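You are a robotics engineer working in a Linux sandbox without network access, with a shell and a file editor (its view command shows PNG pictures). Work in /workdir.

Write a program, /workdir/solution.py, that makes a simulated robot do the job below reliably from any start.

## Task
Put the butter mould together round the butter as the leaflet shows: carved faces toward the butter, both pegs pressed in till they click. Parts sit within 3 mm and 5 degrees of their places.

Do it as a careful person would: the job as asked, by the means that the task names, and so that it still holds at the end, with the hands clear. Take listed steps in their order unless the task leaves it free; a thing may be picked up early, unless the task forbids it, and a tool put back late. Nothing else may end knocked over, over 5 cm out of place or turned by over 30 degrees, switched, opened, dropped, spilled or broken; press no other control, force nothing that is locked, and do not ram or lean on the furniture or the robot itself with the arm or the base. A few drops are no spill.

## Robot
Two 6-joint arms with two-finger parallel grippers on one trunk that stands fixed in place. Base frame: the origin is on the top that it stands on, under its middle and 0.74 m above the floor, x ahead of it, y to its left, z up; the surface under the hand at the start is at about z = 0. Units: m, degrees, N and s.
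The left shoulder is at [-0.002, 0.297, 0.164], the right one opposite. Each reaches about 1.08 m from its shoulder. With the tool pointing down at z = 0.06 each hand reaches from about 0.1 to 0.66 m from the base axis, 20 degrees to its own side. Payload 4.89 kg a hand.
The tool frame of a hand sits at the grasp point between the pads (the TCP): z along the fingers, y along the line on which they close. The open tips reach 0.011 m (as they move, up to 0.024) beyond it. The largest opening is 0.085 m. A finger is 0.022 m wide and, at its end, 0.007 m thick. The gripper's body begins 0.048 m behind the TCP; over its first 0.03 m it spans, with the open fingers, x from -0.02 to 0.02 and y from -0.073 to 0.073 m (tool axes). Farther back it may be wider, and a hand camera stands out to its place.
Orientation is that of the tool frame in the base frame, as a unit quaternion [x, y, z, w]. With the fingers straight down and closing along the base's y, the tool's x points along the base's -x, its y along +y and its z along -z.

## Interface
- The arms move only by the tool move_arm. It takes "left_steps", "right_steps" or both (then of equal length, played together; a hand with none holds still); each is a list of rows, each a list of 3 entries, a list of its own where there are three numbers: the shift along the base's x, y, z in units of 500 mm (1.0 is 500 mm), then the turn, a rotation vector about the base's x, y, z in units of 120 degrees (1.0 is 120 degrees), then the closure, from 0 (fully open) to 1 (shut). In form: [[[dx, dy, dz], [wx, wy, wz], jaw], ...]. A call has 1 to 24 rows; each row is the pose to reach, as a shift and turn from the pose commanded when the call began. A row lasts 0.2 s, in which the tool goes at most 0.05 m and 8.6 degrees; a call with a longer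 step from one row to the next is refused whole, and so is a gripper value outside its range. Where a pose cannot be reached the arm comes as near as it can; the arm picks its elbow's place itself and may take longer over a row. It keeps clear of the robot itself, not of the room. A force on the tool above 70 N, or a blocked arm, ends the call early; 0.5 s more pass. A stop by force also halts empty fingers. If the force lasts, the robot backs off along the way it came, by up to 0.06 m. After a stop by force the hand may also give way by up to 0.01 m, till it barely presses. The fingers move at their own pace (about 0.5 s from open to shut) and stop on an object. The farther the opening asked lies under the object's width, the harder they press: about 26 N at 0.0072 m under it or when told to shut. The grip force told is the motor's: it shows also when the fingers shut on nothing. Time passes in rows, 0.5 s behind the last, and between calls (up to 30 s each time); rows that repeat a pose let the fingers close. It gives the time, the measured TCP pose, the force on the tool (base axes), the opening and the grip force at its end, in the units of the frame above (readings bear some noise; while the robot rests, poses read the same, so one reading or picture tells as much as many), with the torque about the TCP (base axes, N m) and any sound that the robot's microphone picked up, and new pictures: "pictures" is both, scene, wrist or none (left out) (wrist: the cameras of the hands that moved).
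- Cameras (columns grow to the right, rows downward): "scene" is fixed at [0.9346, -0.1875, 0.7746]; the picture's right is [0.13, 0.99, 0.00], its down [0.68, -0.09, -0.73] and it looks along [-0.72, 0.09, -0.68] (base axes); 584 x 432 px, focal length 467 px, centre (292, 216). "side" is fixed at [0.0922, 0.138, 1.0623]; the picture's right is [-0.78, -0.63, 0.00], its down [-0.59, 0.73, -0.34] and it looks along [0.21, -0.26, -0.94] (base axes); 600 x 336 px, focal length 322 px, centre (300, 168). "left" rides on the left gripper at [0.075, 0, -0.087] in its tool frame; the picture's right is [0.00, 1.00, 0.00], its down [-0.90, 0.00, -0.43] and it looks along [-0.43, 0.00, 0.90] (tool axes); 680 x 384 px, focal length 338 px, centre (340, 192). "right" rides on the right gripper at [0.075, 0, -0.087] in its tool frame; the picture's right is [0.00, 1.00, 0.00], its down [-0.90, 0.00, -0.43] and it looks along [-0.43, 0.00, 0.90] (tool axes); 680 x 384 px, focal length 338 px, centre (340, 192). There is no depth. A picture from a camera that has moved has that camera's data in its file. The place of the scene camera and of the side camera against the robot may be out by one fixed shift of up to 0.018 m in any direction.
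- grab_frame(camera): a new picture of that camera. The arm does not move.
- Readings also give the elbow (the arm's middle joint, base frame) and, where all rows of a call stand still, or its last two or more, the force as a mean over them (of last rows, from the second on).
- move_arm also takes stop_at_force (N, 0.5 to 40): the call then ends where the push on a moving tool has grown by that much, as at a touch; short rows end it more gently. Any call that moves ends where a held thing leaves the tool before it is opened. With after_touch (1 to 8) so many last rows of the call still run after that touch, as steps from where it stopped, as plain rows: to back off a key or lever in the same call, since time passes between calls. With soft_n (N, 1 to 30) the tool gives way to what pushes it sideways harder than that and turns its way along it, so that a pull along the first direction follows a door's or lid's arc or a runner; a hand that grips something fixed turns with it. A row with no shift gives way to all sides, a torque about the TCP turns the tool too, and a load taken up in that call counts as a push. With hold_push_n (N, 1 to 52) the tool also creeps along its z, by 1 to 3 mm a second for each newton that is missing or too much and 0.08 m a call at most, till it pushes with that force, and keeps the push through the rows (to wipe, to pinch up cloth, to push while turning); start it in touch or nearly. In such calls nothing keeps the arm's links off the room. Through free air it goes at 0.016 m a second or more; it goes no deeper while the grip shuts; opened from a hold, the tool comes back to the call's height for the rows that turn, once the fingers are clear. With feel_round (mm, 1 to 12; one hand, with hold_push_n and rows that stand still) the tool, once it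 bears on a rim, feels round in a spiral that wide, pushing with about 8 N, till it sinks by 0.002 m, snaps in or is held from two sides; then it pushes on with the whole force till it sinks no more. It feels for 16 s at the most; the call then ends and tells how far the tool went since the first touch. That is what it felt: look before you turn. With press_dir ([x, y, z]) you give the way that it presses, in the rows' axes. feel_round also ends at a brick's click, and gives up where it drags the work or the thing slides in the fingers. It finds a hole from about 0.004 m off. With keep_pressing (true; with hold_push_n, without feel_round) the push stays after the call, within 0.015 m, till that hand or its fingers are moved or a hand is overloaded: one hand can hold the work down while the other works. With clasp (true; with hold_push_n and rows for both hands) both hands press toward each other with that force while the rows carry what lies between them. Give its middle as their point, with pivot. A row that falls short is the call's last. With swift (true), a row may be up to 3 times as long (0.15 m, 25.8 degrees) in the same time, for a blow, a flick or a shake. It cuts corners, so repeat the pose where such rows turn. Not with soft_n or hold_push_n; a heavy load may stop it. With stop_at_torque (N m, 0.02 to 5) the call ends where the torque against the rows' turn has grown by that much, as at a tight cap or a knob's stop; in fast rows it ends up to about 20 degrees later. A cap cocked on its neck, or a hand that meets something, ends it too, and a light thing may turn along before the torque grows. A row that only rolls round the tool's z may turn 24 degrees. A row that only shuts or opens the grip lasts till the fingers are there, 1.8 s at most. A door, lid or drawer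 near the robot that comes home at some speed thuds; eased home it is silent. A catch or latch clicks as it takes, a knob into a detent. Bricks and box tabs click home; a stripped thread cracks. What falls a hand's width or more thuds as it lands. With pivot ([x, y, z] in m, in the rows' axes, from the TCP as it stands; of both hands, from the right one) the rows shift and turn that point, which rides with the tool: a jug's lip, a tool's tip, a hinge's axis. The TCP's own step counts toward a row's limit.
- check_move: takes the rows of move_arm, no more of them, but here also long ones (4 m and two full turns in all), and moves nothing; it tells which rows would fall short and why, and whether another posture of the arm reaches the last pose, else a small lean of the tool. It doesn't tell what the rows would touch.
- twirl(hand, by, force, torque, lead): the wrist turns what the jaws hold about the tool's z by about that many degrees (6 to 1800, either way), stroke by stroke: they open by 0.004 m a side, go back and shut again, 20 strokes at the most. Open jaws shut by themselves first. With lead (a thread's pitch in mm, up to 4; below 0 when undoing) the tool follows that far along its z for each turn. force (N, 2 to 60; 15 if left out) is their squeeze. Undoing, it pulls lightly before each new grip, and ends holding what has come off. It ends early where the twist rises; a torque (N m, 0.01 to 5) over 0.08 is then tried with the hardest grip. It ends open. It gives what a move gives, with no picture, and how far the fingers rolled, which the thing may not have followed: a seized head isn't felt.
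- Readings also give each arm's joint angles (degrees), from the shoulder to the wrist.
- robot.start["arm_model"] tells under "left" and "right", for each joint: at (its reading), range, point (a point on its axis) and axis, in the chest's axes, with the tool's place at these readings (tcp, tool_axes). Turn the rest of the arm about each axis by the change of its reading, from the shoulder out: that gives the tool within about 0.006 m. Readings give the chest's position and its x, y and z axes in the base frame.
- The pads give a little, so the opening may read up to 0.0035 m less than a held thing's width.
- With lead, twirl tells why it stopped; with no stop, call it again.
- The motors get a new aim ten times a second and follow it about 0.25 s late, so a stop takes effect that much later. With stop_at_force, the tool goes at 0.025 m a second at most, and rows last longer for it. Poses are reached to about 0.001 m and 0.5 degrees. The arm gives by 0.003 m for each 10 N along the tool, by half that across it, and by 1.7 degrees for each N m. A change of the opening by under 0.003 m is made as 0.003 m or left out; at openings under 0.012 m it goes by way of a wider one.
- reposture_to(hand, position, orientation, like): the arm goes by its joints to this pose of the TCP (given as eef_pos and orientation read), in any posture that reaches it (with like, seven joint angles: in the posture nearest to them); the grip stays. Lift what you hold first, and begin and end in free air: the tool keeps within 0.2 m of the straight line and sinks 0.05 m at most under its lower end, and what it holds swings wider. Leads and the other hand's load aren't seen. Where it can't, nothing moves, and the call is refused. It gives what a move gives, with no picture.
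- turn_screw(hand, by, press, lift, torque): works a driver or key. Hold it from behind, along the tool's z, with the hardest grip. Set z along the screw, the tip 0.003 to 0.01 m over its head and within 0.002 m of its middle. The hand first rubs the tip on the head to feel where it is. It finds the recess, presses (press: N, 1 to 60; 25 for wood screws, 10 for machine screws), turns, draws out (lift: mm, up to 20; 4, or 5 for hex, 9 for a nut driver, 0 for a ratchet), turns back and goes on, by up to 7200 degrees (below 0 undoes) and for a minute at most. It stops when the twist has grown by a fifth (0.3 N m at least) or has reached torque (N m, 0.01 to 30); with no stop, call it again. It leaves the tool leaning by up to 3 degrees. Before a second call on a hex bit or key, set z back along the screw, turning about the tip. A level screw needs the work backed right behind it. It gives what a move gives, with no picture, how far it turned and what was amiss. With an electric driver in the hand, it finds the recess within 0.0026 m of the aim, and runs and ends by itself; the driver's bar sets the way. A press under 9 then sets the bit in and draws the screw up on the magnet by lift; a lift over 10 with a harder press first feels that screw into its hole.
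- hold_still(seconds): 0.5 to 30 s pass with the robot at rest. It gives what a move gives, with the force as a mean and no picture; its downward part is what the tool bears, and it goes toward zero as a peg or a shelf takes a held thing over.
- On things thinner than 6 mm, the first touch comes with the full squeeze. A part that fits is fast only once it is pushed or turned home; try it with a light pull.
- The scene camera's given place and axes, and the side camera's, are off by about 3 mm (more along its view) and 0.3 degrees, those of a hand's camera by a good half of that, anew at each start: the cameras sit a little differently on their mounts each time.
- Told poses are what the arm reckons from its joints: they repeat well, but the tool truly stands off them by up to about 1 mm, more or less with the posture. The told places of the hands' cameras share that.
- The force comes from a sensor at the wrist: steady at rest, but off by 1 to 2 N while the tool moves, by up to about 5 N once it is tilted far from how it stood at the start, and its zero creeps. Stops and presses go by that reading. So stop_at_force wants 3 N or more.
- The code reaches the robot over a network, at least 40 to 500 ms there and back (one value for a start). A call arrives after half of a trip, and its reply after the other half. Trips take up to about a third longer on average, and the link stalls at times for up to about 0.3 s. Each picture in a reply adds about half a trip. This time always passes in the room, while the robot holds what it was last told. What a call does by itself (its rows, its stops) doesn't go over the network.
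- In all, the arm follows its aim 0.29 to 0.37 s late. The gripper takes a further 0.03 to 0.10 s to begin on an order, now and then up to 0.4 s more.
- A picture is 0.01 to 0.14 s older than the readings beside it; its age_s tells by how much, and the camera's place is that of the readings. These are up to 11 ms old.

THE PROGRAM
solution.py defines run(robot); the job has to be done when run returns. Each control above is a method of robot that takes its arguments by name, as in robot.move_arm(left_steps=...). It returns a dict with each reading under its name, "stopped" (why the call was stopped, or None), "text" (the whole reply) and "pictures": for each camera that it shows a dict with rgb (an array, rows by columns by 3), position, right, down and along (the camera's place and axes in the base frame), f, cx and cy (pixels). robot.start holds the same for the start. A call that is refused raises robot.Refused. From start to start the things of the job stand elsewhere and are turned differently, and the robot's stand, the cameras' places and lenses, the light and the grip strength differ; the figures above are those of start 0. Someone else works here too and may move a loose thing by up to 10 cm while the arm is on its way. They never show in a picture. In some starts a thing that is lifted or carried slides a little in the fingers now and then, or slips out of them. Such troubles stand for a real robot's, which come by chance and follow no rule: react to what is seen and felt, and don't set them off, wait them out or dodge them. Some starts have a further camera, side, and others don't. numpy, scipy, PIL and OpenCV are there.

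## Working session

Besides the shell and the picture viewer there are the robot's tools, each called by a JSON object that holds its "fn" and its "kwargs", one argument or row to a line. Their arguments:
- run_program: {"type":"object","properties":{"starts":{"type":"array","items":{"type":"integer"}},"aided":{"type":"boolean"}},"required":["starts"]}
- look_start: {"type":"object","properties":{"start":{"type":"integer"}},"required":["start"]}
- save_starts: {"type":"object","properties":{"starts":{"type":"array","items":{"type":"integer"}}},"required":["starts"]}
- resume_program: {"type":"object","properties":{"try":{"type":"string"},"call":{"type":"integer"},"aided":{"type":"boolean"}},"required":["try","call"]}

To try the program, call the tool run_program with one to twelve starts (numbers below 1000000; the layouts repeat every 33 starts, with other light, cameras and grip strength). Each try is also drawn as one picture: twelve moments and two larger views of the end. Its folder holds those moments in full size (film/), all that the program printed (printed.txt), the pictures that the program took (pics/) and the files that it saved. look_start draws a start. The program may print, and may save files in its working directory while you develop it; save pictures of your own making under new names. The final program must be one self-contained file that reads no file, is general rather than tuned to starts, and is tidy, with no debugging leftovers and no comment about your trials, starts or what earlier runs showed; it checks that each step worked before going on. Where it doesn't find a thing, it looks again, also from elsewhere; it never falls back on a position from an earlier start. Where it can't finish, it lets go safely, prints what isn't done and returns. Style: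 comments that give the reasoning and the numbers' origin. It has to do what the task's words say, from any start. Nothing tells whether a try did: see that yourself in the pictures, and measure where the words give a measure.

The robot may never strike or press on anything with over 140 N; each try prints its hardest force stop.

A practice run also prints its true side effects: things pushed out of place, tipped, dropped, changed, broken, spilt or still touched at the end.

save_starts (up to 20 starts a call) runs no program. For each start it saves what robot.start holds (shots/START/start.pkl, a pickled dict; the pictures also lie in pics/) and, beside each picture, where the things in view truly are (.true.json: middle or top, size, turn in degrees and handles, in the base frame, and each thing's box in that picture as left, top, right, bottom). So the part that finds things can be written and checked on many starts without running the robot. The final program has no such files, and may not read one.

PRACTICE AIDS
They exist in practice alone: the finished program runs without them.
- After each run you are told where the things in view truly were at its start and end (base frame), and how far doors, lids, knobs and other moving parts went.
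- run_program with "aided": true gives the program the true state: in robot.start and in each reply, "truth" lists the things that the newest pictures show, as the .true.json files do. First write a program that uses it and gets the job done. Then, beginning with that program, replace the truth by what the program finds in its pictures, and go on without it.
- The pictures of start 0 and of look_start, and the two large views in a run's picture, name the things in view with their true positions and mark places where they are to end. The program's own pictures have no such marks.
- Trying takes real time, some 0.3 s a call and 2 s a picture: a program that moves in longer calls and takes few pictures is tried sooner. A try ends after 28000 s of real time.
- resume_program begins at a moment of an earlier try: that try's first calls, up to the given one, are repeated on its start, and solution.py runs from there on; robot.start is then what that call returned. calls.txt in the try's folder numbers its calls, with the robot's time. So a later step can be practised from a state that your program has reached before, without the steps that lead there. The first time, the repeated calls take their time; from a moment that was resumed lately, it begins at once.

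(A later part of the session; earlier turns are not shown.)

```bash
cd /workdir; cat src/40_arm.py src/50_scene.py
```

```text
# ------------------------------------------------------------------------------------------------
# Moving
# ------------------------------------------------------------------------------------------------

FULL_OPENING = 85 * MM
CAMERA = (0.075, 0, -0.087)         # in the tool's frame
DOWN = turn(y=180)                  # the fingers straight down, closing along y
ROW_SHIFT, ROW_TURN = 20 * MM, 7.0  # an easy pace: a row may go 50 mm and 8.6 degrees
# From arm_model: the wrist's middle lies this far behind the TCP, beyond the fourth axis and off
# the arm's plane; upper arm and forearm together are 0.817 m, less what keeps the elbow bent.
WRIST_BACK, WRIST_OUT, WRIST_ASIDE, STRETCH = 0.242, 0.100, 0.134, 0.78


class Setback(Exception):
    """Something did not go as meant; things have to be looked at afresh."""


def at_height(pose, z):
    return shift(z=z - pose[2, 3]) @ pose


def yaw_and_lean(pose):
    """Splits a tool's turn into turn(z=yaw) @ turn(*lean) @ DOWN."""
    _, _, z, w = Rotation.from_matrix((pose @ DOWN)[:3, :3]).as_quat()
    yaw = 2 * np.arctan2(z, w) / DEG
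    return yaw, turn_of(turn(z=-yaw) @ pose @ DOWN)


def straight(start, goal, stride=ROW_SHIFT):
    way, turned = goal[:3, 3] - start[:3, 3], turn_of(inverse(start) @ goal)
    count = int(max(length(way), length(turned) / ROW_TURN * ROW_SHIFT) / stride) + 1
    return [shift(*way * k / count) @ start @ turn(*turned * k / count) for k in range(1, count + 1)]


def through(stops, stride):
    return [pose for leg in zip(stops, stops[1:]) for pose in straight(*leg, stride)]


class Relief:
    """The height of things over the work area, spread sideways by margin (shrunk, if negative)."""
    CELL, CORNER, SIZE = 3 * MM, np.array([-0.05, -0.8]), (280, 480)

    def __init__(self, things, margin):
        self.ground = np.indices(self.SIZE).T * self.CELL + self.CORNER
        eye = np.array([0.3, 0.0, 100.0])       # so high that its rays are as good as vertical
        rays = unit(np.pad(self.ground.reshape(-1, 2), ((0, 0), (0, 1))) - eye)
        heights = np.maximum(0, eye[2] + cast(things, eye, rays)[0] * rays[:, 2])
        disc = cv2.getStructuringElement(cv2.MORPH_ELLIPSE, (2 * round(abs(margin) / self.CELL) + 1,) * 2)
        spread = cv2.dilate if margin > 0 else cv2.erode
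        self.heights = spread(np.float32(heights).reshape(self.ground.shape[:2]), disc)

    def depth(self, points):
        """How far the deepest of these points lies under it; for a stack of such sets, of each."""
        cells = np.rint((points[..., :2] - self.CORNER) / self.CELL).astype(int)
        cells = np.clip(cells, 0, np.subtract(self.SIZE, 1))
        return (self.heights[cells[..., 1], cells[..., 0]] - points[..., 2]).max(-1)


class Arm:
    """One arm with its gripper and camera."""

    def __init__(self, robot, side):
        self.robot, self.side = robot, side
        self.sign = 1 if side == "left" else -1
        first_joint = robot.start["arm_model"][side]["point"][0]
        self.shoulder = np.add(robot.start["chest position"], [*first_joint[:2], 0])
        self.camera = Camera()
        self.jaw, self.clicks = 0.0, 0
        self.read(robot.start)

    def read(self, reply):
        self.pose = pose_of(Rotation.from_quat(reply[self.side + "_orientation"]).as_matrix(),
                            reply[self.side + "_eef_pos"])
        self.opening = reply[self.side + "_grip_width"]
        self.squeeze = reply[self.side + "_finger_force"]
        self.force = np.array(reply[self.side + "_force"])
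        self.clicks += any(sound in str(reply.get("heard")) for sound in ("snap", "click"))

    def look(self):
        picture = self.robot.grab_frame(camera=self.side)["pictures"][self.side]
        return View(picture, self.camera, self.pose, self.opening)

    def radius(self, points):
        return length(points[..., :2] - self.shoulder[:2])

    def wrist(self, poses):
        """For one pose or many: the bearing of the arm's plane, the last joint's twist, WRIST's pose."""
        middle = poses[..., :3, 3] - WRIST_BACK * poses[..., :3, 2]
        x, y, _ = (middle - self.shoulder).T
        bearing = np.arctan2(y, x) + self.sign * np.arcsin(np.minimum(1, WRIST_ASIDE / np.hypot(x, y)))
        normal = np.stack([-np.sin(bearing), np.cos(bearing), 0 * bearing], -1)
        outward, inward = unit(np.cross(poses[..., :3, 2], normal)), self.sign * normal
        twist = np.arctan2(*(-(outward * poses[..., :3, k]).sum(-1) for k in (1, 0)))
        frames = poses.copy()
        frames[..., :3, :] = np.stack([outward, inward, np.cross(outward, inward), middle], -1)
        return bearing / DEG, twist / DEG, frames

    def strain(self, poses):
        """How awkward each pose is: least with the tool upright at half reach, inf beyond the limits."""
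        _, twist, frames = self.wrist(poses)
        stretch = length(frames[:, :3] @ [-WRIST_OUT, WRIST_ASIDE, 0, 1] - self.shoulder)
        lean, radius = angle_between(poses[:, :3, 2], [0, 0, -1]), self.radius(poses[:, :3, 3])
        possible = (lean < 62) & (abs(twist) < 163) & (0.2 < stretch) & (stretch < STRETCH)
        # The wrist has to stay ahead of the trunk and away from the other arm's shoulder.
        possible &= (frames[:, 0, 3] > 0.08) & (self.radius(frames[:, :2, 3] * [1, -1]) > 0.2)
        strain = (lean / 25) ** 2 + (lean / 48) ** 6 + abs(twist) / 900 + 3 * abs(radius - 0.5)
        return np.where(possible, strain, np.inf)

    def body(self, pose, opening):
        return [Thing(make_hand(round(opening, 3)), pose), Thing(WRIST, self.wrist(pose)[2])]

    def across(self, start, goal):
        """A straight line, ends included, with the wrist turning the way that its stops allow."""
        ends = []
        for pose in (start, goal):
            (yaw, lean), (bearing, twist, _) = yaw_and_lean(pose), self.wrist(pose)
            ends.append(np.r_[pose[:3, 3], yaw + 360 * round((bearing + twist - yaw) / 360), lean])
        change = ends[1] - ends[0]
        count = max(length(change[:3]) / ROW_SHIFT, (abs(change[3]) + length(change[4:])) / ROW_TURN)
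        return [shift(*at[:3]) @ turn(z=at[3]) @ turn(*at[4:]) @ DOWN
                for at in np.linspace(*ends, int(count) + 2)]

    def lift(self, pose, relief, load=None):
        """How far the tool must rise from pose to pass the relief; load is a thing in its frame.

        A load is kept low, as a careful person keeps it, and the empty hand goes well clear.
        """
        points = [thing.feelers for thing in self.body(pose, FULL_OPENING / 2)]
        points.append(apply(pose, load.feelers if load else make_hand(FULL_OPENING).corners))
        return relief.depth(np.vstack(points)) + (15 if load else 30) * MM

    def route(self, start, goal, relief, load=None):
        """Straight up, over the relief in one hump with ramps to either side, and straight down."""
        poses = self.across(start, goal)
        needed = [pose[2, 3] + self.lift(pose, relief, load) for pose in poses]
        needed[0], needed[-1] = max(needed[0], start[2, 3]), max(needed[-1], goal[2, 3])
        one_hump = np.minimum(np.maximum.accumulate(needed), np.maximum.accumulate(needed[::-1])[::-1])
        rows = np.arange(len(poses))
        poses = [at_height(pose, (one_hump - ROW_SHIFT * abs(rows - k)).max())
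                 for k, pose in enumerate(poses)]
        return straight(start, poses[0], 10 * MM) + poses[1:] + straight(poses[-1], goal, 10 * MM)

    def steps(self, poses):
        # Rows count from the pose last commanded. In free air that is the pose read, but for a
        # small error that every move then takes back.
        rows, before = [], np.zeros(3)
        for pose in poses:
            turned = turn_of(pose @ inverse(self.pose))
            if length(turned - before) > 180:       # it has passed half a turn
                turned -= 360 * unit(turned)
            rows.append([((pose[:3, 3] - self.pose[:3, 3]) / 0.5).tolist(), (turned / 120).tolist(), self.jaw])
            before = turned
        return {self.side + "_steps": rows}

    def reaches(self, *legs):
        """Whether the arm can follow these lists of poses, by the 24 rows that a check takes."""
        every = sum(map(len, legs)) // (24 - len(legs)) + 1
        poses = [pose for leg in legs for pose in leg[::-every][::-1]]
        try:
            return "fall short" not in self.robot.check_move(**self.steps(poses))["text"]
        except self.robot.Refused:
            return False

    def play(self, poses, **options):
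        """Goes through the poses; gives the reason if that was stopped."""
        for k in range(0, len(poses), 24):
            if not is_at(self.pose, poses[k], 48 * MM, 8.4):
                raise Setback("the arm fell short")
            try:
                reply = self.robot.move_arm(**self.steps(poses[k:k + 24]), **options)
            except self.robot.Refused as refusal:
                raise Setback(str(refusal)) from refusal
            self.read(reply)
            if reply["stopped"]:
                return reply["stopped"]
        return None

    def follow(self, poses, **options):
        """Goes through the poses, where nothing should be in the way."""
        stopped = self.play(poses, **options)
        if stopped or not is_at(self.pose, poses[-1], 12 * MM, 5):
            raise Setback(stopped or "the arm fell short")

    def move(self, goal, stride=ROW_SHIFT, **options):
        self.follow(straight(self.pose, goal, stride), **options)

    def settle(self, goal):
        """Moves to goal and takes out the millimetre by which a single move may miss it."""
        for _ in range(3):
            if not is_at(self.pose, goal, 0.3 * MM, 0.15):
                self.move(goal, 10 * MM)

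    def swing(self, bearings):
        """Goes round its base by these bearings, high enough to pass the leaflet (0.27 m)."""
        poses = straight(self.pose, at_height(self.pose, max(self.pose[2, 3], 0.21)))
        for bearing in bearings:
            goal = shift(*self.shoulder[:2]) @ turn(z=bearing) @ shift(0.38, 0, 0.34) @ DOWN
            poses += self.across(poses[-1], goal)[1:]
        self.follow(poses)

    def ask_opening(self, opening):
        """Sets the opening that the next move brings along."""
        self.jaw = float(np.clip(1 - opening / FULL_OPENING, 0, 1))

    def open_to(self, opening):
        self.ask_opening(opening)
        if self.play([self.pose] * 2):      # a stop halts the fingers half-way
            self.play([self.pose] * 2)


# ------------------------------------------------------------------------------------------------
# The leaflet's steps, and what is known to stand where
# ------------------------------------------------------------------------------------------------

# seat: the part's place in the foot's frame. way: (outward, up) in mm from there; the first point
# leaves 15 mm for a part that has slid in the fingers, the second is just clear of the mould.
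# shut_in_by: the step after which the part can neither move nor be seen well.
Step = namedtuple("Step", "shape seat way shut_in_by")
STEPS = [
    Step(BLOCK, shift(z=12 * MM), [(0, 33), (0, 22)], 1),
    Step(BUTTER, shift(z=42 * MM), [(0, 18), (0, 6)], 5),
    # Sides keep away from the butter until they are below it. The wide ones go against the rim,
    # because the narrow ones have only 1 mm of play between them.
    *(Step(WIDE, turn(z=yaw) @ shift(0, 33.6 * MM, 18 * MM), [(20, 27), (8, 18), (-0.8, 16), (-0.8, 5)], 6)
      for yaw in (0, 180)),
    *(Step(NARROW, turn(z=yaw) @ shift(0, 43.2 * MM, 18 * MM), [(1.5, 105), (1.5, 94), (1.5, 22), (-0.4, 16)], 6)
      for yaw in (90, -90)),
    Step(HOOP, shift(z=78 * MM), [(0, 48), (0, 36)], 7),
    Step(PEG, shift(EAR * MM, 0, 13 * MM), [(0, 96), (0, 85)], 8),
    Step(PEG, shift(-EAR * MM, 0, 13 * MM), [(0, 96), (0, 85)], 9),
    Step(PLUNGER, shift(z=88 * MM), [(0, 35), (0, 24)], None)]
# The task allows 3 mm and 5 degrees; the rest is left for the error of measuring.
SEAT_SHIFT, SEAT_TURN = 2.5 * MM, 3.5
# Parts with a colour of their own come first, large pale ones before those that fit inside them.
SEARCH_ORDER = (HOOP, PLUNGER, BUTTER, PEG, PEG, WIDE, WIDE, NARROW, NARROW, BLOCK)
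# A right pose has a quality of 0.7 to 0.95, and down to 0.4 where little of the thing shows. A wrong
# one has about 0.2, and up to 0.5 if it is the best of a whole search.
PASSABLE, CREDIBLE, CONVINCING = 0.35, 0.52, 0.72


@lru_cache(maxsize=None)
def make_mould(steps):
    """The foot with the parts of these steps as one shape; not the butter, which has more play."""
    mould = make_foot()
    for shape, seat, *_ in (STEPS[k] for k in steps if STEPS[k].shape is not BUTTER):
        for hull, colour in zip(shape.hulls, shape.colours):
            mould.add_solid(apply(seat, hull), colour)
        mould.edge_points += list(apply(seat, shape.edge_points))
        mould.edge_ways += list(shape.edge_ways @ seat[:3, :3].T)
        mould.edge_radii += shape.edge_radii
    return mould


def look_alikes(part):
    """The part turned over in every way that leaves its outline nearly the same."""
    points, distance, _ = part.shape.cloud
    centre, size = points[distance < 0].mean(0), np.ptp(part.shape.corners, axis=0)
    return [Thing(part.shape, part.pose @ pose_of(axes, centre) @ shift(*-centre))
            for axes in Rotation.create_group("O").as_matrix()
            if np.allclose(abs(axes) @ size, size, rtol=0.15)]


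def turned_right(part, views, others):
    """The part's pose, with the turns settled that its edges leave open."""
    if part.shape is PEG:       # rolled so that its x lies level, for the fingers to close along
        return part.pose @ turn(z=np.arctan2(-part.pose[2, 0], part.pose[2, 1]) / DEG)
    if part.shape is not BLOCK:
        return part.pose

    def carving(pose):
        # A ring of 13 mm passes the rosette's eight petals, which are darker by 0.5 in log blue.
        ring, votes = apply(pose, circle(13, 30)), 0.0
        for view in views:
            pixels, facing = view.project(ring), unit(view.eye - ring[0]) @ pose[:3, 2]
            light = np.log(sample(view.tones, pixels)[:, 2])
            contrast = np.median(light[1::2] - light[::2])
            hidden = cast(others, view.eye, view.rays(pixels))[0] < length(ring - view.eye)
            if view.shows(pixels).all() and not hidden.any():
                votes += max(0, facing - 0.25) * (contrast - 0.15)
        return votes

    return max(part.pose, part.pose @ shift(z=30 * MM) @ turn(x=180), key=carving)


class Scene:
    def __init__(self):
        self.board = self.foot = None
        self.holders, self.loose = [], []
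        self.seated = {}                        # number of the step: its part
        self.random = np.random.default_rng(0)

    def things(self, *but):
        every = [self.foot, *self.seated.values(), *self.loose, *self.holders]
        return [thing for thing in every if thing and thing not in but]

    def obstacles(self, *but):
        # The top is bare for 30 mm beyond the board, and at least as far as a fallen part lies.
        farthest = max(apply(inverse(self.board.pose), thing.corners)[:, 0].max() for thing in self.things())
        surroundings = Thing(SURROUNDINGS, self.board.pose @ shift(max(0, farthest - 0.18)))
        return self.things(*but) + [self.board, surroundings]

    def missing(self):
        known = Counter(thing.shape for thing in self.things())
        return list((Counter(SEARCH_ORDER) - known).elements())

    def seat(self, number):
        return self.foot.pose @ STEPS[number].seat

    def move_mould(self, pose):
        self.foot.pose = pose
        for number, part in self.seated.items():
            part.pose = self.seat(number)

    def align(self, views, *held):
        """Finds the mould near its last place (the foot slides at a touch); false if it isn't there."""
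        level = shift(*self.foot.pose[:2, 3], BOARD_TOP) @ turn(z=yaw_of(self.foot.pose))
        within = [part for part in self.seated.values() if part.shape is not BUTTER]
        seen = fit(Thing(make_mould(tuple(sorted(self.seated))), level), views,
                   self.things(self.foot, *within) + list(held), (3, 3, 0.3, 0.05, 0.05, 1.5),
                   (16, 10, 6, 4, 3, 2))
        if seen.edge_share < (PASSABLE if held else CREDIBLE):
            return False
        self.move_mould(seen.pose)
        return True

    def find_mould(self, views):
        known = self.things(self.foot, *self.seated.values())
        found = self.search(FOOT, views, known, WORK_AREA)
        # The bar is lower here: the cameras are yet to be calibrated, or parts hide the foot.
        if not found or found.edge_share < PASSABLE:
            raise Setback("the mould's foot is not to be seen")
        self.foot = self.foot or found
        self.move_mould(max((found.pose @ same for same in FOOT.alike),
                            key=lambda pose: pose[:3, 0] @ self.foot.pose[:3, 0]))

    def search(self, shape, views, known, area):
        """The best sighting of such a part among what is not yet known, if there is any."""
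        def upright(guess):
            holder = [Thing(HOLDERS[shape], guess.pose)] if shape in HOLDERS and not self.board else []
            return fit(guess, views, known + holder, LEVEL if shape in (FOOT, *HOLDERS) else ANYHOW, spans)

        def merit(seen):
            # Looks alone don't tell where a ledge is that faces down, but it can't be in the board.
            overlap = -gap([seen], known + [self.board]) if self.board else 0
            return seen.quality - 0.02 * max(0, overlap / MM - 1)

        spans = (12, 10, 6, 4, 3)
        found = sorted(map(upright, propose_upright(shape, views, known, area)), key=merit)[-1:]
        found += [upright(Thing(shape, best.pose @ turn(z=yaw))) for best in found for yaw in (-10, 10)]
        if self.board and shape is not FOOT:
            found += [fit(guess, views, known, ANYHOW, spans)
                      for guess in propose_tumbled(shape, views, known, area, self.random)]
            found += [fit(guess, views, known, ANYHOW, spans)
                      for best in sorted(found, key=merit)[-1:] for guess in look_alikes(best)]
        return max(found, key=merit, default=None)

    def find_missing(self, views, area=WORK_AREA):
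        for shape in self.missing():
            part = self.search(shape, views, self.things(), area)
            if part and part.quality > CREDIBLE:
                part.pose = turned_right(part, views, self.things())
                self.loose.append(part)
                if shape in HOLDERS and not self.board:
                    self.holders.append(Thing(HOLDERS[shape], part.pose))
        self.sort_in()

    def confirm(self, part, views):
        """Whether the part is about where it was thought to be; corrects its pose."""
        others = self.things(part)
        old = Sighting(part.shape, part.pose, views, others)
        if old.seen < 20:
            return True
        new = fit(part, views, others, (3, 3, 1, 3, 3, 5), (16, 10, 6, 4, 3))
        if new.edge_share > old.edge_share + 0.08:
            part.pose = new.pose
        part.pose = turned_right(part, views, others)
        stayed = is_near(part, old.pose, SEAT_SHIFT, SEAT_TURN)
        return max(old.edge_share, new.edge_share) > CREDIBLE if stayed else new.quality > CONVINCING

    def review(self, views, point, radius):
        """Checks the parts round point that may have moved, and forgets those that are gone."""
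        for part in [part for k, part in self.seated.items() if STEPS[k].shut_in_by not in self.seated]:
            self.unseat(part)
        self.loose = [part for part in self.loose
                      if length(part.middle[:2] - point[:2]) > radius or self.confirm(part, views)]
        self.sort_in()

    def sort_in(self):
        """Counts the parts that are in their places as seated."""
        for (number, step), part in itertools.product(enumerate(STEPS), list(self.loose)):
            if part.shape is step.shape and is_near(part, self.seat(number), SEAT_SHIFT, SEAT_TURN):
                self.loose.remove(part)
                self.seated[number] = part
        self.move_mould(self.foot.pose)

    def in_the_way(self, part, number):
        """The uppermost loose or later part that lies on this one or over its place, if any does."""
        points = np.vstack([part.feelers, apply(self.seat(number), part.shape.feelers)])
        others = self.loose + [other for later, other in self.seated.items() if later > number]
        return max((other for other in others
                    if other is not part and Relief([other], -3 * MM).depth(points) > 5 * MM),
                   key=lambda other: other.middle[2], default=None)

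    def unseat(self, part):
        self.seated = {number: other for number, other in self.seated.items() if other is not part}
        self.loose = [other for other in self.loose if other is not part] + [part]

    def ground(self, part):
        """Takes out the cameras' error in height for a part that lies on the board or the top."""
        points = part.feelers
        on_board = self.board.distance(points * [1, 1, 0] + [0, 0, BOARD_TOP / 2]) < -2 * MM
        sunk = (on_board * BOARD_TOP - points[:, 2]).max()
        if -1.5 * MM < sunk < 4 * MM:
            part.pose = shift(z=sunk) @ part.pose

    def free_spots(self, *but):
        """The three roomiest places on the board, away from its far edge and from the arms' bases."""
        x, y = np.mgrid[-0.09:0.061:0.01, -0.27:0.271:0.01].reshape(2, -1)
        points = apply(self.board.pose, np.c_[x, y, np.full(len(x), BOARD_TOP)])
        taken = np.vstack([thing.feelers[:, :2] for thing in self.things(*but)])
        room, spots = KDTree(taken).query(points[:, :2])[0] - 0.1 * abs(y), []
        for _ in range(3):
            spots.append(points[room.argmax()])
            room[length(points - spots[-1]) < 0.12] = -1
        return spots
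```

```bash
cd /workdir; cat src/60_plan.py
```

```text
# ------------------------------------------------------------------------------------------------
# Choosing how to grip a part and where to take it
# ------------------------------------------------------------------------------------------------

# Where a part can be pinched: a point between the pads (mm), the line on which they close, the
# width there (mm), and a cost that is 0 for the grip that a person would choose.
X, Y, Z = turn(z=90), np.eye(4), turn(x=90)
PINCHES = {
    BLOCK: [((0, 0, 25), Y, 55, 0), ((0, 0, 25), X, 75, 1), ((0, 0, 10), Y, 55, 1), ((0, 0, 10), X, 75, 2),
            ((0, 0, 15), Z, 30, 1)],
    BUTTER: [((0, 0, 26), Y, 52, 0), ((0, 0, 26), X, 72, 0), ((0, 0, 23), Z, 46, 3)],
    WIDE: [((0, 0, 83), Y, 10, 0), ((0, 0, 7), Y, 10, 1), ((0, 8, 55), X, 72, 0),
           *(((x, 0, z), Y, 10, 2) for x in (-38, 38) for z in (12, 35, 80))],
    NARROW: [((0, 0, 83), Y, 10, 0), ((0, 0, 7), Y, 10, 1), *(((0, 0, z), X, 55, 2) for z in (65, 45, 20)),
             *(((x, 0, z), Y, 10, 2) for x in (-20, 20) for z in (35, 78)), ((0, 8, 55), X, 31, 2)],
    HOOP: [*(((x, 0, 10), Y, 28, 0) for x in (-EAR, EAR)), *(((x, 0, 8), Z, 16, 2) for x in (-EAR, EAR)),
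           *(((0, y, 10), Y, 14, 2) for y in (-46, 46)), *(((0, y, 8), Z, 16, 2) for y in (-46, 46))],
    PEG: [*(((0, 0, 93), line, 22, 0) for line in (X, Y)),
          *(((0, 0, z), line, 10, 2) for line in (X, Y) for z in (65, 25))],
    PLUNGER: [((0, 0, 48), X, 30, 0), ((0, 0, 48), Y, 30, 0), ((0, 0, 6), Y, 54, 3), ((0, 0, 6), X, 74, 3)]}
# Where a finger can go under the wide side: x and z (mm) on an edge of its ledge's face, the way
# inward from there (degrees about y), and how far it is to the opposite edge.
SCOOPS = [*((x, z, inward, 87) for z, inward in ((87, 180), (0, 0)) for x in (0, -22, 22)),
          *((x, z, inward, 96) for x, inward in ((-48, 90), (48, 270)) for z in (45, 25, 60, 73))]

# The turns (rotation vectors) in which a part rests on the board: upright first, then those from
# which it takes more and more new grips to get it upright.
ON_A_SIDE = [(90, 0), (-90, 0), (0, 90), (0, -90)]
STANCES = {BLOCK: [[(0, 0)], ON_A_SIDE],
           BUTTER: [[(0, 0), (180, 0)], ON_A_SIDE],
           WIDE: [[(0, 0)], [(90, 0), (0, 90), (0, -90)], [(180, 0)]],
           NARROW: [[(0, 0)], [(90, 0), (-83.3, 0), (0, 90), (0, -90)]],
           HOOP: [[(0, 0), (180, 0)]],
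           PEG: [[(86, 0), (-86, 0), (0, 86), (0, -86)]],
           PLUNGER: [[(0, 0)], [(104, 0), (-104, 0), (0, 115), (0, -115)]]}

# The part is to end at foot @ place @ stance, coming by way as in STEPS.
Goal = namedtuple("Goal", "place stance way in_mould")
# grip is the tool's pose in the held part's frame. The fingers come in at opening, go along path
# (poses in the frame of the part as it lay; for a plain pinch just the grip) and close on width.
Move = namedtuple("Move", "cost arm grip path width opening goal")
# Like grips at one place of a part, as arrays; sides numbers the directions that they come from.
Family = namedtuple("Family", "width openings grips paths costs sides")
RELEASE = 6 * MM        # the fingers open only this much to let go, as other parts stand close by
PUSH_OPENING = 30 * MM
BACK_OFF = shift(z=-45 * MM)


def pinch_family(shape, aim, line, width, cost):
    """The grips at this aim, with the hand coming from any side and biting more or less deeply."""
    bites = np.array(list(itertools.product(range(0, 360, 15), (0, 5, -5, 10, -10), range(8, -25, -3))))
    offsets = np.array([turn(y=pitch) @ shift(aside * MM, 0, deep * MM) for pitch, aside, deep in bites])
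    tips = shift(*np.multiply(aim, MM)) @ line @ offsets

    def distances(xs, ys, zs):
        points = apply(tips, np.array(list(itertools.product(ys, xs, zs)))[:, [1, 0, 2]] * MM)
        return shape.distances(points.reshape(-1, 3)).min(0).reshape(len(tips), len(ys), -1)

    under_pads = distances(range(-10, 11, 4), (width / 2 - 1.5, 1.5 - width / 2), range(-1, -30, -3))
    bearing = (under_pads < 0).sum(2).min(1)        # each point stands for 12 square mm
    fingers = distances(range(-11, 12, 11), (width / 2 + 2, -2 - width / 2), range(0, -36, -7))
    # The inner links close in on the part from 32 mm behind the tips on, sooner when wide open.
    links = distances((-18, 0, 18), (0.4 * width, -0.4 * width), range(-21 if width > 60 else -32, -70, -9))
    good = (bearing >= 2) & (fingers.min((1, 2)) > 0.5 * MM) & (links.min((1, 2)) > 0)
    grips = tips[good] @ shift(z=-tip_reach(width * MM))
    costs = cost + 4 / bearing[good] + 0.12 * abs(bites[good, 1]) + 0.3 * (8 - bites[good, 2])
    openings = min(FULL_OPENING, (width + 18) * MM), (width + 7) * MM
    return Family(width * MM, openings, grips, grips[:, None], costs, bites[good, 0])


def scoop_family(x, z, inward, across):
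    """Lying on its ledge, the wide side is too large for the fingers every way. So one of them goes
    under a raised edge and tips it up about the opposite edge, until the other can close on it."""
    width, opening = 10 * MM, 36 * MM
    edge = shift(x * MM, width / 2, z * MM) @ turn(y=inward)
    grips, paths, costs = [], [], []
    for bite, tilt in itertools.product((5, 6.5, 9, 12), (20, 30, 38, 48, 58)):
        # The tool keeps its last tilt throughout. So as not to lose the edge, it pushes the part
        # ahead (mm) as it rises, and works deeper under it (mm).
        path = []
        for share, ahead, deeper in ((0, -5, 0), (0, 4, 0), (0.25, 8, 2), (0.5, 12, 4), (0.75, 15, 6), (1, 16, 6)):
            tipped = edge @ shift(z=(across + ahead) * MM) @ turn(x=-share * tilt) @ shift(z=-across * MM)
            path.append(tipped @ turn(x=(share - 1) * tilt)
                        @ shift(0, -opening / 2, (bite + deeper) * MM - tip_reach(opening)))
        path[-1] = path[-1] @ shift(y=(opening - width) / 2)      # at last, midway between the pads
        grips.append(edge @ inverse(tipped) @ path[-1])
        paths.append(path)
        costs.append(4 + 20 / bite + 0.1 * min(abs(x), abs(z - 45)))
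    return Family(width, (opening,), np.array(grips), np.array(paths), np.array(costs), np.full(len(costs), inward))


def scoop_costs(paths, at_top):
    """A scoop only works upward. With a friction of about 0.5 on both pad and board, the edge is
    sure to stay on a pad that slopes by up to 47 degrees. At the top edge a steeper one is worth a
    try, as it otherwise pushes the part away from whatever keeps the hand from leaning."""
    too_steep = np.maximum(0, np.arccos(abs(paths[:, 0, 2, 1])) / DEG - 47)
    upward = paths[:, -1, 2, 3] - paths[:, 0, 2, 3] > 10 * MM
    return np.where(upward & (too_steep <= 20 * at_top), 0.8 * too_steep, np.inf)


@lru_cache(maxsize=None)
def families(shape):
    """All grips of a part, either way round but rather with the camera where it sees more of it."""
    plain = [pinch_family(shape, *pinch) for pinch in PINCHES[shape]]
    plain += [scoop_family(*scoop) for scoop in SCOOPS if shape is WIDE]
    both = []
    for width, openings, grips, paths, costs, sides in plain:
        grips, paths = (np.vstack([poses, poses @ HALF_TURN]) for poses in (grips, paths))
        costs = np.tile(costs, 2) + 15 * length(apply(grips, [CAMERA])[:, 0] - shape.middle)
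        both.append(Family(width, openings, grips, paths, costs, np.r_[sides, sides + 360]))
    return both


class Planner:
    """Weighs the ways of moving one part among the other things, by the models alone."""

    def __init__(self, scene, arms, part, seats, whim):
        self.scene, self.arms, self.part, self.shape, self.whim = scene, arms, part, part.shape, whim
        self.obstacles, self.spots = scene.obstacles(part), scene.free_spots(part)
        self.relief = Relief(self.obstacles, -3 * MM)
        self.useful = seats         # the goals known to get the part on; none if any will do

    def rough_costs(self, arm, tools, width):
        costs = arm.strain(tools)
        possible = np.isfinite(costs)
        buried = self.relief.depth(apply(tools[possible], make_hand(width).corners)) > -0.3 * MM
        costs[possible] += np.where(buried, np.inf, 0)
        return costs

    def squeeze_in(self, arm, pose, path, width, opening):
        """The cost of the tightest place as the hand comes to the part at pose, or leaves it."""
        room = gap(arm.body(pose @ path[-1], width), self.obstacles)
        for back in (0, 15 * MM, 45 * MM):
            if room > 0.3 * MM:
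                hand = arm.body(pose @ path[0] @ shift(z=-back), opening)
                room = min(room, gap(hand, self.obstacles), 10 * gap(hand, [Thing(self.shape, pose)]))
        return 0.25 * max(0, 6 - room / MM) if room > 0.3 * MM else np.inf

    def moves(self, arm, pose, goals, count):
        """Up to count good and different moves from pose to any of the goals."""
        ends = [self.scene.foot.pose @ goal.place @ goal.stance for goal in goals]
        choices = []
        for kind, (width, openings, grips, paths, costs, sides) in enumerate(families(self.shape)):
            # After a setback the whim grows, so that the same move isn't tried again and again.
            costs = costs + self.whim * self.scene.random.random(720)[sides]
            costs += self.rough_costs(arm, pose @ paths[:, 0], openings[-1])
            if paths.shape[1] > 1:
                costs += scoop_costs(pose @ paths, at_top=sides[0] == 180)
            usable = np.flatnonzero(np.isfinite(costs))
            for end, end_pose in enumerate(ends) if len(usable) else ():
                totals = costs[usable] + self.rough_costs(arm, end_pose @ grips[usable], width)
                choices += [(cost, kind, k, end) for cost, k in zip(totals, usable) if cost < np.inf]

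        found, ways_in, tried = [], {}, Counter()
        for cost, kind, k, end in sorted(choices):
            width, openings, grips, paths, _, sides = families(self.shape)[kind]
            if len(found) == count or len(ways_in) > 150:
                break
            if tried[kind, sides[k]] >= 12 or tried[kind, sides[k], end]:
                continue
            if (kind, k) not in ways_in:
                ways_in[kind, k] = min((self.squeeze_in(arm, pose, paths[k], width, opening) + 0.4 * rank, opening)
                                       for rank, opening in enumerate(openings))
            way_in, opening = ways_in[kind, k]
            if way_in < np.inf:
                cost += way_in + self.squeeze_in(arm, ends[end], [grips[k]], width, width + RELEASE)
                tried[kind, sides[k]] += 6 if cost < np.inf else 1
                if cost < np.inf:
                    tried[kind, sides[k], end] = 1
                    found.append(Move(cost, arm, grips[k], paths[k], width, opening, goals[end]))
        return found

    def gets_on(self, pose):
        return any(self.moves(arm, pose, self.useful, 1) for arm in self.arms)

    def rests(self, stances):
        """The goals on free spots of the board in these stances."""
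        goals = []
        for stance in (turn(*vector) for vector in stances):
            corners = apply(stance, self.shape.corners)
            stance = shift(*-apply(stance, self.shape.middle)[:2], -corners[:, 2].min()) @ stance
            for spot, yaw in itertools.product(self.spots, range(0, 360, 45)):
                place = shift(*spot) @ turn(z=yaw)
                if gap([Thing(self.shape, place @ stance)], self.obstacles[:-2]) > 10 * MM:
                    goals.append(Goal(inverse(self.scene.foot.pose) @ place, stance, [(0, 25), (0, 8)], False))
        return goals

    def stages(self):
        """Lists of goals, best first: the seat, then rests from which a new grip gets the part on."""
        only_aside = not self.useful
        yield self.useful
        for stances in STANCES[self.shape]:
            goals = [goal for goal in self.rests(stances)
                     if only_aside or self.gets_on(self.scene.foot.pose @ goal.place @ goal.stance)]
            self.useful = self.useful + goals
            yield goals

    def slides(self):
        """Ways to push the part along with both finger tips, straight on or round a bend, through
        free room. Gives the tool's poses and the part's last one."""
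        part, others, relief = self.part, self.scene.things(self.part), Relief(self.obstacles, 3 * MM)
        hand, level_axis = make_hand(PUSH_OPENING), part.pose[:2, abs(part.pose[2, :3]).argmin()]
        least_gap = min(gap([part], others), 5 * MM) - 1 * MM

        def overhang(thing):        # it should stay well on the board
            return max(-40 * MM, *abs(apply(inverse(self.scene.board.pose), thing.middle))[:2] - BOARD.corners[0, :2])

        for heading, radius, roll in itertools.product(range(0, 360, 90), (0.04, -0.04, 0.1, -0.1, 9), (0, 180)):
            frame = shift(*part.middle[:2]) @ turn(z=np.arctan2(*level_axis[::-1]) / DEG + heading)
            behind, aside, _ = apply(inverse(frame), part.corners).min(0)
            # The fingers come down 5 mm behind it, toward the outside of the bend.
            tool = frame @ shift(behind - 16 * MM, aside * 0.018 / radius) @ turn(z=roll) @ DOWN
            centre = frame @ shift(y=radius)
            sweep = np.array([centre @ turn(z=way / radius / DEG) @ inverse(centre) for way in np.arange(9) * 10 * MM])
            tool = shift(z=relief.depth(apply(tool, hand.corners)) + 2 * MM) @ tool
            if gap([Thing(hand, frame @ shift(9 * MM, 0, 3 * MM) @ inverse(frame) @ tool)], [part]) > 0:
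                continue
            for count, moved in enumerate(sweep[1:], 2):
                there = Thing(part.shape, moved @ part.pose)
                if (gap([there], others) < least_gap or overhang(there) > overhang(part) + 5 * MM
                        or gap([Thing(hand, moved @ tool)], self.obstacles) < 1 * MM):
                    break
                yield sweep[:count] @ tool, there.pose

    def pushes(self):
        """For a part that no hand can grip: pushes (arm, tool poses) after which one can, then
        the others, each with those first that bring it nearest to a free spot."""
        def remoteness(slide):
            return length(self.spots - apply(slide[1], self.shape.middle)).min() + 0.02 * self.scene.random.random()

        slides = sorted((slide for slide in self.slides() if len(slide[0]) > 2), key=remoteness)
        helpful = (slide for slide in slides if self.gets_on(slide[1]))
        for tools, _ in itertools.chain(helpful, slides):
            yield from ((arm, list(tools)) for arm in self.arms if np.isfinite(arm.strain(tools)).all())
```

```bash
cd /workdir; cat src/70_job.py
```

```text
# ------------------------------------------------------------------------------------------------
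# The job
# ------------------------------------------------------------------------------------------------

# Where each hand stops (x, y, yaw) to look the work area over from a height of 0.27 m. The yaws
# differ widely, because the camera's error on its mount turns with the hand and so shows.
TOUR = {"right": ((0.32, -0.55, 90), (0.30, -0.36, 20), (0.32, -0.30, 150), (0.36, -0.12, -40), (0.30, -0.15, 90)),
        "left": ((0.30, 0.25, -90), (0.30, 0.08, -10), (0.32, 0.02, -160), (0.34, -0.14, 40), (0.28, -0.17, -90))}
# Bearings by which an idle arm leaves. The board lies nearer to the right arm, whose shoulder is
# only out of the left hand's way when it has turned its back on it.
PARKING = {"left": (25,), "right": (-25, -60, -95, -130)}
SIDEWAYS = 15 * MM      # kept between things and whatever passes them
# Where a part is lowered (mm, tool axes) when it has met an edge. Along the pads a single picture
# tells its place in the hand least well.
RETRIES = ((0, 0), (0, 0), (1.3, 0), (-1.3, 0), (0, 1.3), (0, -1.3))
MOVES_A_STEP = 14

# load is the part in the tool's frame, origin the pose from which it was taken.
Hold = namedtuple("Hold", "load width origin")


class Job:
    def __init__(self, robot):
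        self.arms = [Arm(robot, "right"), Arm(robot, "left")]
        self.arm = None                 # the one at work; the other is parked
        self.hold = None
        self.scene = Scene()
        self.clicked = set()            # the steps of the pegs that were heard to click
        self.unchecked = None           # a point round which things have to be looked at
        self.moves, self.setbacks = Counter(), Counter()
        self.tours = 0

    # ---- getting about and looking ----

    def use(self, arm):
        if arm is not self.arm:
            other = self.arms[arm is self.arms[0]]
            other.swing(PARKING[other.side])
            was_parked, self.arm = self.arm, arm
            if was_parked:
                arm.swing(PARKING[arm.side][::-1])

    def tour(self):
        """Pictures of the whole work area by both hands, from new sides each time."""
        views, extra = [], (0, 25, -25, 12, -12)[self.tours % 5]
        self.tours += 1
        for arm in self.arms:
            self.use(arm)
            arm.move(at_height(arm.pose, max(arm.pose[2, 3], 0.21)))
            arm.ask_opening(FULL_OPENING)
            for x, y, yaw in TOUR[arm.side]:
                arm.follow(arm.across(arm.pose, shift(x, y, 0.27) @ turn(z=yaw + extra) @ DOWN))
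                views.append(arm.look())
        return views

    def look_round(self, point, count):
        """Pictures of point from up to count sides, a quarter turn apart."""
        relief, views = Relief(self.scene.obstacles(), SIDEWAYS), []
        # This puts point in the picture's middle, 0.29 m away and 36 degrees off the vertical.
        poses = [shift(*point) @ turn(z=yaw) @ DOWN @ turn(y=-10) @ shift(0.05, 0, -0.17)
                 for yaw in np.arange(45, 360, 90) + 20 * sum(self.setbacks.values())]
        for arm in sorted(self.arms, key=lambda arm: abs(arm.radius(point) - 0.48) - 0.15 * (arm is self.arm)):
            if len(views) < min(count, 3):
                self.use(arm)
                arm.ask_opening(FULL_OPENING)
                twist = arm.wrist(arm.pose)[1]
                for pose in sorted(poses, key=lambda pose: abs(arm.wrist(pose)[1] - twist)):
                    pose = shift(z=max(0, arm.lift(pose, relief))) @ pose
                    if len(views) < count and arm.reaches(way := arm.route(arm.pose, pose, relief)):
                        arm.follow(way)
                        views.append(arm.look())
        return views

    def survey(self):
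        """The first look: finds all things and, by them, the cameras' colour balance and mounts."""
        scene = self.scene = Scene()
        views = self.tour()
        own = {arm.camera: [view for view in views if view.camera is arm.camera] for arm in self.arms}
        for camera in own:
            camera.balance(own[camera])
        scene.find_mould(views)
        for camera in own:
            calibrate(camera, own[camera], [scene.foot], [])
        scene.find_missing(views)
        level = [scene.foot] + [part for part in scene.loose if part.shape in HOLDERS]
        for camera in own:
            calibrate(camera, own[camera], level, scene.things(*level))
        scene.board = find_board(views, scene.things())
        if not scene.board:
            raise Setback("the board is not to be seen")
        scene.find_missing(views)

    def take_stock(self, after_setback):
        """Brings the scene up to date: first where something has happened, then everywhere if need be."""
        if not self.scene.board:
            self.survey()
        scene, point, lost = self.scene, self.unchecked, False
        if point is not None:
            views = self.look_round(point, 4 if after_setback else 2)
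            lost = len(views) < 2 or (scene.foot.distance([point * [1, 1, 0]])[0] < 0.1 and not scene.align(views))
            if not lost:
                scene.review(views, point, 0.15)
                if scene.missing() and not after_setback:
                    raise Setback(f"the {scene.missing()[0].name} is not where it was put")
                scene.find_missing(views, np.repeat(point[:2], 2) + [-0.18, 0.18] * 2)
        if lost or scene.missing():
            views = self.tour()
            if not scene.align(views):
                scene.find_mould(views)
                scene.align(views)
            scene.review(views, scene.foot.middle, np.inf)
            scene.find_missing(views)
        self.unchecked = None
        self.clicked &= set(scene.seated)

    # ---- moving one part ----

    def choose(self, planner):
        """The best move that an arm can really make, and the way to where it first looks at the part."""
        part = planner.part
        with_part, without = (Relief(self.scene.obstacles(*but), SIDEWAYS) for but in ((), (part,)))
        for goals in planner.stages():
            moves = [move for arm in self.arms for move in planner.moves(arm, part.pose, goals, 8)]
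            best = min(moves, key=lambda move: move.cost, default=None)
            # Moves of about the same cost are grouped by arm, as a change of arms takes a while.
            moves.sort(key=lambda move: ((move.cost - best.cost) // 2, move.arm is not best.arm, move.cost))
            for move in moves:
                arm, path, load = move.arm, list(part.pose @ move.path), Thing(part.shape, inverse(move.grip))
                over, put = (self.tool_at(move.goal, load.pose, point) for point in (move.goal.way[0], (0, 0)))
                self.use(arm)
                for hover in (path[0] @ shift(z=-0.11), path[0] @ shift(z=-0.06)):
                    way = arm.route(arm.pose, hover, with_part)
                    if gap(arm.body(hover, FULL_OPENING), planner.obstacles) > 5 * MM and arm.reaches(
                            way, path[:1], arm.route(path[-1], over, without, load), [put], [put @ BACK_OFF]):
                        return move, way
        return None

    def take(self, part, move, way):
        arm, views = self.arm, []
        arm.ask_opening(FULL_OPENING)
        arm.follow(way)
        for back in (45 * MM, 40 * MM):
            views.append(arm.look())
            part.pose = fit(part, views, self.scene.things(part), (6, 6, 1, 3, 3, 6), (20, 12, 8, 5, 3, 3)).pose
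            self.expect(part, views[-1], CREDIBLE)
            self.scene.ground(part)
            arm.ask_opening(move.opening)
            arm.settle(part.pose @ move.path[0] @ shift(z=-back))
        path = list(part.pose @ move.path)
        arm.play(straight(arm.pose, path[0], 3 * MM), stop_at_force=5)
        try:
            if not is_at(arm.pose, path[0], 3 * MM, 3):
                raise Setback(f"the fingers met something on their way to the {part.shape.name}")
            view = arm.look()
            seen = fit(part, [view], self.scene.things(part), (2, 2, 2, 1, 1, 2), (16, 10, 6, 4, 3))
            self.expect(seen, view, PASSABLE)
            if path[1:]:
                arm.follow(through(path, 4 * MM), stop_at_force=12)
            self.pinch(part.shape, move.width)
        except Setback:
            self.let_go(move.opening)
            raise
        self.scene.loose.remove(part)
        taken = path[-1] @ inverse(move.grip)
        self.hold = Hold(Thing(part.shape, inverse(arm.pose) @ taken), move.width, taken)

    def expect(self, part, view, quality):
        others = [thing for thing in self.scene.things() if length(thing.middle - part.middle) > 8 * MM]
        if Sighting(part.shape, part.pose, [view], others).quality < quality:
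            raise Setback(f"the {part.shape.name} is not where it was seen")

    def pinch(self, shape, width):
        arm = self.arm
        if shape is BUTTER:
            # It gives 1 mm for 2.2 N, can be lifted with 1.6 N and keeps a dent from 7 N on. The
            # fingers overshoot on a long stroke and make none under 3 mm, so they close from 3.3 mm
            # away, a little farther each time, until the squeeze is just enough.
            for ask in width - np.arange(0.75, 3, 0.25) * MM:
                arm.open_to(ask + 3.3 * MM)
                arm.open_to(ask)
                # The squeeze reads 0.5 N off, so it is averaged with what the opening implies.
                if arm.squeeze > 1.2 and (arm.squeeze + 2.2 * (width - arm.opening) / MM) / 2 > 2.1:
                    break
        else:
            arm.open_to(width - 9 * MM)
        if not self.grips(width):
            raise Setback(f"the fingers missed the {shape.name}")

    def grips(self, width):
        """Whether the fingers press on something this wide; the pads give by up to 3.5 mm."""
        return -4 * MM < self.arm.opening - width < 2.5 * MM and self.arm.squeeze > 0.5

    def let_go(self, opening):
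        self.arm.open_to(opening)
        self.hold = None
        self.arm.move(self.arm.pose @ BACK_OFF, 6 * MM)

    def tool_at(self, goal, load, point):
        out, up = np.multiply(point, MM)
        return self.scene.foot.pose @ goal.place @ shift(0, out, up) @ goal.stance @ inverse(load)

    def measure(self, goal):
        """Finds the part in the hand and the mould in one picture, so that the camera's error cancels."""
        arm, load, view = self.arm, self.hold.load, self.arm.look()
        pads = arm.pose @ shift(z=tip_reach(self.hold.width) - 8 * MM)
        # It may have slid along the pads or swung between them; what is round there may also spin.
        spin = 4 if load.shape in (HOOP, PLUNGER) else 0.5
        slips = [np.eye(4), turn(y=6), turn(y=-6), shift(x=4 * MM), shift(x=-4 * MM),
                 *(shift(*-down * MM * pads[2, :3]) for down in (4, 9)), turn(z=spin), turn(z=-spin)]
        shape = load.shape
        if shape is BUTTER:
            shape = make_butter(*(1 - abs(load.pose[1, :3]) * (1 - arm.opening / self.hold.width)).round(2))
        found = [fit(Thing(shape, pads @ slip @ inverse(pads) @ arm.pose @ load.pose), [view],
                     self.scene.things(), (2, 0.7, 2, 0.7, 3, spin), (16, 10, 6, 4, 3, 2), pads)
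                 for slip in slips]
        # One picture tells depth poorly, so a slide is believed only if it fits clearly better.
        seen = max(found, key=lambda seen: seen.edge_share + 0.06 * (seen is found[0]))
        if seen.edge_share < PASSABLE:
            raise Setback(f"the {load.shape.name} has turned in the hand")
        load.pose = inverse(arm.pose) @ seen.pose
        if goal.in_mould and not self.scene.align([view], seen):
            raise Setback("the mould is not where it was seen")

    def lower(self, poses):
        """Goes down by these poses until the part bears; tells how far above the last one that was."""
        arm = self.arm
        # What comes down on the butter, or is the butter, is not pushed beyond its place.
        beyond, force = (0, 3) if self.hold.load.shape in (BUTTER, PLUNGER) else (3 * MM, 6)
        arm.play(through([arm.pose, *poses[:-1], shift(z=-beyond) @ poses[-1]], 2 * MM), stop_at_force=force)
        if not self.grips(self.hold.width):
            raise Setback(f"the {self.hold.load.shape.name} has left the hand")
        return arm.pose[2, 3] - poses[-1][2, 3]

    def put(self, goal):
        arm, load = self.arm, self.hold.load

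        def tool(point=(0, 0)):
            return self.tool_at(goal, load.pose, point)

        if is_near(Thing(load.shape, self.hold.origin), tool() @ load.pose, 14 * MM, 16) and (
                abs(arm.pose[2, 3] - tool()[2, 3]) < 3 * MM) and load.shape is not HOOP:
            # It is down in its place and only leans or is a little off, so it needn't come out.
            arm.move(shift(z=1 * MM) @ tool(), 2 * MM, stop_at_force=8)
            self.lower([tool()])
        else:
            arm.move(shift(z=12 * MM) @ arm.pose, 4 * MM, stop_at_force=12)     # in case it is caught
            arm.follow(arm.route(arm.pose, tool(goal.way[0]), Relief(self.scene.obstacles(), SIDEWAYS), load))
            for aside in RETRIES:
                self.measure(goal)
                arm.settle(tool(goal.way[1]))
                self.measure(goal)
                offset = shift(*arm.pose[:2, :2] @ aside * MM)
                arm.settle(offset @ tool(goal.way[1]))
                # Whatever edge a part can land on is 6 mm or more above its place.
                short = self.lower([offset @ tool(point) for point in [*goal.way[2:], (0, 0)]])
                if short < 3.5 * MM or not goal.in_mould:
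                    break
                arm.move(at_height(arm.pose, tool(goal.way[0])[2, 3]), 6 * MM)
            else:
                raise Setback(f"the {load.shape.name} does not go into its place")
        self.scene.loose.append(Thing(load.shape, tool() @ load.pose))
        self.unchecked = self.scene.loose[-1].middle
        self.let_go(self.hold.width + RELEASE)

    def put_back(self):
        """Frees the hand after a setback: what it still holds goes back where it came from."""
        arm, (load, width, origin) = self.arm, self.hold
        if self.grips(width):
            back = origin @ inverse(load.pose)
            if not is_at(arm.pose, back, 15 * MM, 5):
                relief = Relief(self.scene.obstacles(), SIDEWAYS)
                arm.move(shift(z=30 * MM) @ arm.pose, 8 * MM)
                arm.follow(arm.route(arm.pose, shift(z=60 * MM) @ back, relief, load))
                arm.settle(shift(z=40 * MM) @ back)
            self.lower([back])
            self.scene.loose.append(Thing(load.shape, origin))
        self.let_go(width + RELEASE)

    def push(self, planner):
        """Slides a part that no hand can grip to a better place, if there is a way."""
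        relief = Relief(self.scene.obstacles(), SIDEWAYS)
        for arm, tools in itertools.islice(planner.pushes(), 12):
            self.use(arm)
            if arm.reaches(way := arm.route(arm.pose, tools[0] @ BACK_OFF, relief), tools):
                arm.ask_opening(PUSH_OPENING)
                arm.follow(way)
                self.expect(planner.part, arm.look(), PASSABLE)
                self.scene.loose.remove(planner.part)
                arm.play(through([arm.pose, *tools], 4 * MM), stop_at_force=6)
                return arm.move(arm.pose @ BACK_OFF, 6 * MM)

    def press(self, number):
        """Presses a peg home with the shut fingers, until it is heard to click."""
        relief = Relief(self.scene.obstacles(), SIDEWAYS)
        # The fingers close across the mould, so that they keep clear of the narrow side.
        overs = [self.scene.seat(number) @ shift(z=112 * MM + tip_reach(0)) @ turn(z=yaw) @ DOWN for yaw in (0, 180)]
        for arm, over in itertools.product(sorted(self.arms, key=lambda arm: arm is not self.arm), overs):
            self.use(arm)
            if np.isfinite(arm.strain(over[None])) and arm.reaches(way := arm.route(arm.pose, over, relief)):
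                break
        else:
            raise Setback("no hand reaches the peg")
        arm.ask_opening(0)
        arm.follow(way)
        arm.settle(over)
        self.unchecked, at_rest, clicks = self.scene.seated[number].middle, arm.force[2], arm.clicks
        arm.play(straight(over, shift(z=-12 * MM) @ over, 2 * MM), stop_at_force=5)
        # The arm gives 3 mm for 10 N, so each step adds about that. Push fits take up to 45 N.
        for _ in range(10):
            if arm.clicks == clicks and arm.force[2] - at_rest < 52:
                arm.play(straight(arm.pose, shift(z=-3.5 * MM) @ arm.pose, 1 * MM))
        arm.play(straight(arm.pose, shift(z=50 * MM) @ arm.pose, 8 * MM))
        if arm.clicks == clicks:
            raise Setback("the peg did not click")
        self.clicked.add(number)

    # ---- the whole ----

    def open_steps(self):
        return [number for number, step in enumerate(STEPS)
                if number not in (self.clicked if step.shape is PEG else self.scene.seated)]

    def advance(self, number):
        """Makes one move toward getting this step done."""
        scene, step = self.scene, STEPS[number]
        if number in scene.seated:
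            return self.press(number)
        # The nearest comes first: one that has fallen on the mould would be in the other's way.
        parts = sorted((part for part in scene.loose if part.shape is step.shape),
                       key=lambda part: length(part.middle - scene.seat(number)[:3, 3]))
        if not parts:
            raise Setback(f"no {step.shape.name} is to be seen")
        part = scene.in_the_way(parts[0], number)
        seats = [] if part else [Goal(step.seat, same, step.way, True) for same in step.shape.alike]
        self.shift_part(part or parts[0], seats, number)

    def shift_part(self, part, seats, number):
        """Takes the part to one of the seats or a stage nearer; without seats, just out of the way."""
        scene, self.unchecked = self.scene, part.middle
        scene.unseat(part)
        planner = Planner(scene, self.arms, part, seats, 0.7 * self.setbacks[number])
        plan = self.choose(planner)
        if not plan:
            last = max(scene.seated, default=0)
            if last > number and length(part.middle[:2] - scene.foot.middle[:2]) < 50 * MM:
                return self.shift_part(scene.seated[last], [], last)       # later parts wall it in
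            self.push(planner)
            raise Setback(f"no hand could grip the {part.shape.name} as it lay")
        try:
            self.take(part, *plan)
        except Setback:
            scene.loose.remove(part)
            raise
        clicks = self.arm.clicks
        self.put(plan[0].goal)
        if part.shape is PEG and plan[0].goal.in_mould and self.arm.clicks > clicks:
            self.clicked.add(number)

    def work(self):
        number, after_setback = 0, False
        while self.moves[number] < MOVES_A_STEP:
            try:
                if self.hold:
                    self.put_back()
                self.take_stock(after_setback)
                if not self.open_steps():
                    return
                number, after_setback = self.open_steps()[0], False
                self.advance(number)
            except Setback as setback:
                print(f"Setback with the {STEPS[number].shape.name}: {setback}")
                self.setbacks[number] += 1
                after_setback = True
                if self.hold:
                    self.unchecked = apply(self.arm.pose, self.hold.load.middle) * [1, 1, 0] + [0, 0, 0.04]
            self.moves[number] += 1

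    def withdraw(self):
        """Sets down whatever is still held and takes the hands clear, each as far as it will go."""
        if self.hold:
            with suppress(Setback):
                self.lower([at_height(self.arm.pose, 0.03)])
            with suppress(Setback):
                self.let_go(self.hold.width + RELEASE)
        with suppress(Setback):
            self.arm.swing(PARKING[self.arm.side][:1])


def run(robot):
    job = Job(robot)
    job.work()
    job.withdraw()
    left = [STEPS[number].shape.name for number in job.open_steps()]
    print("Not done: " + ", ".join(left) if left else "The mould is put together.")
```

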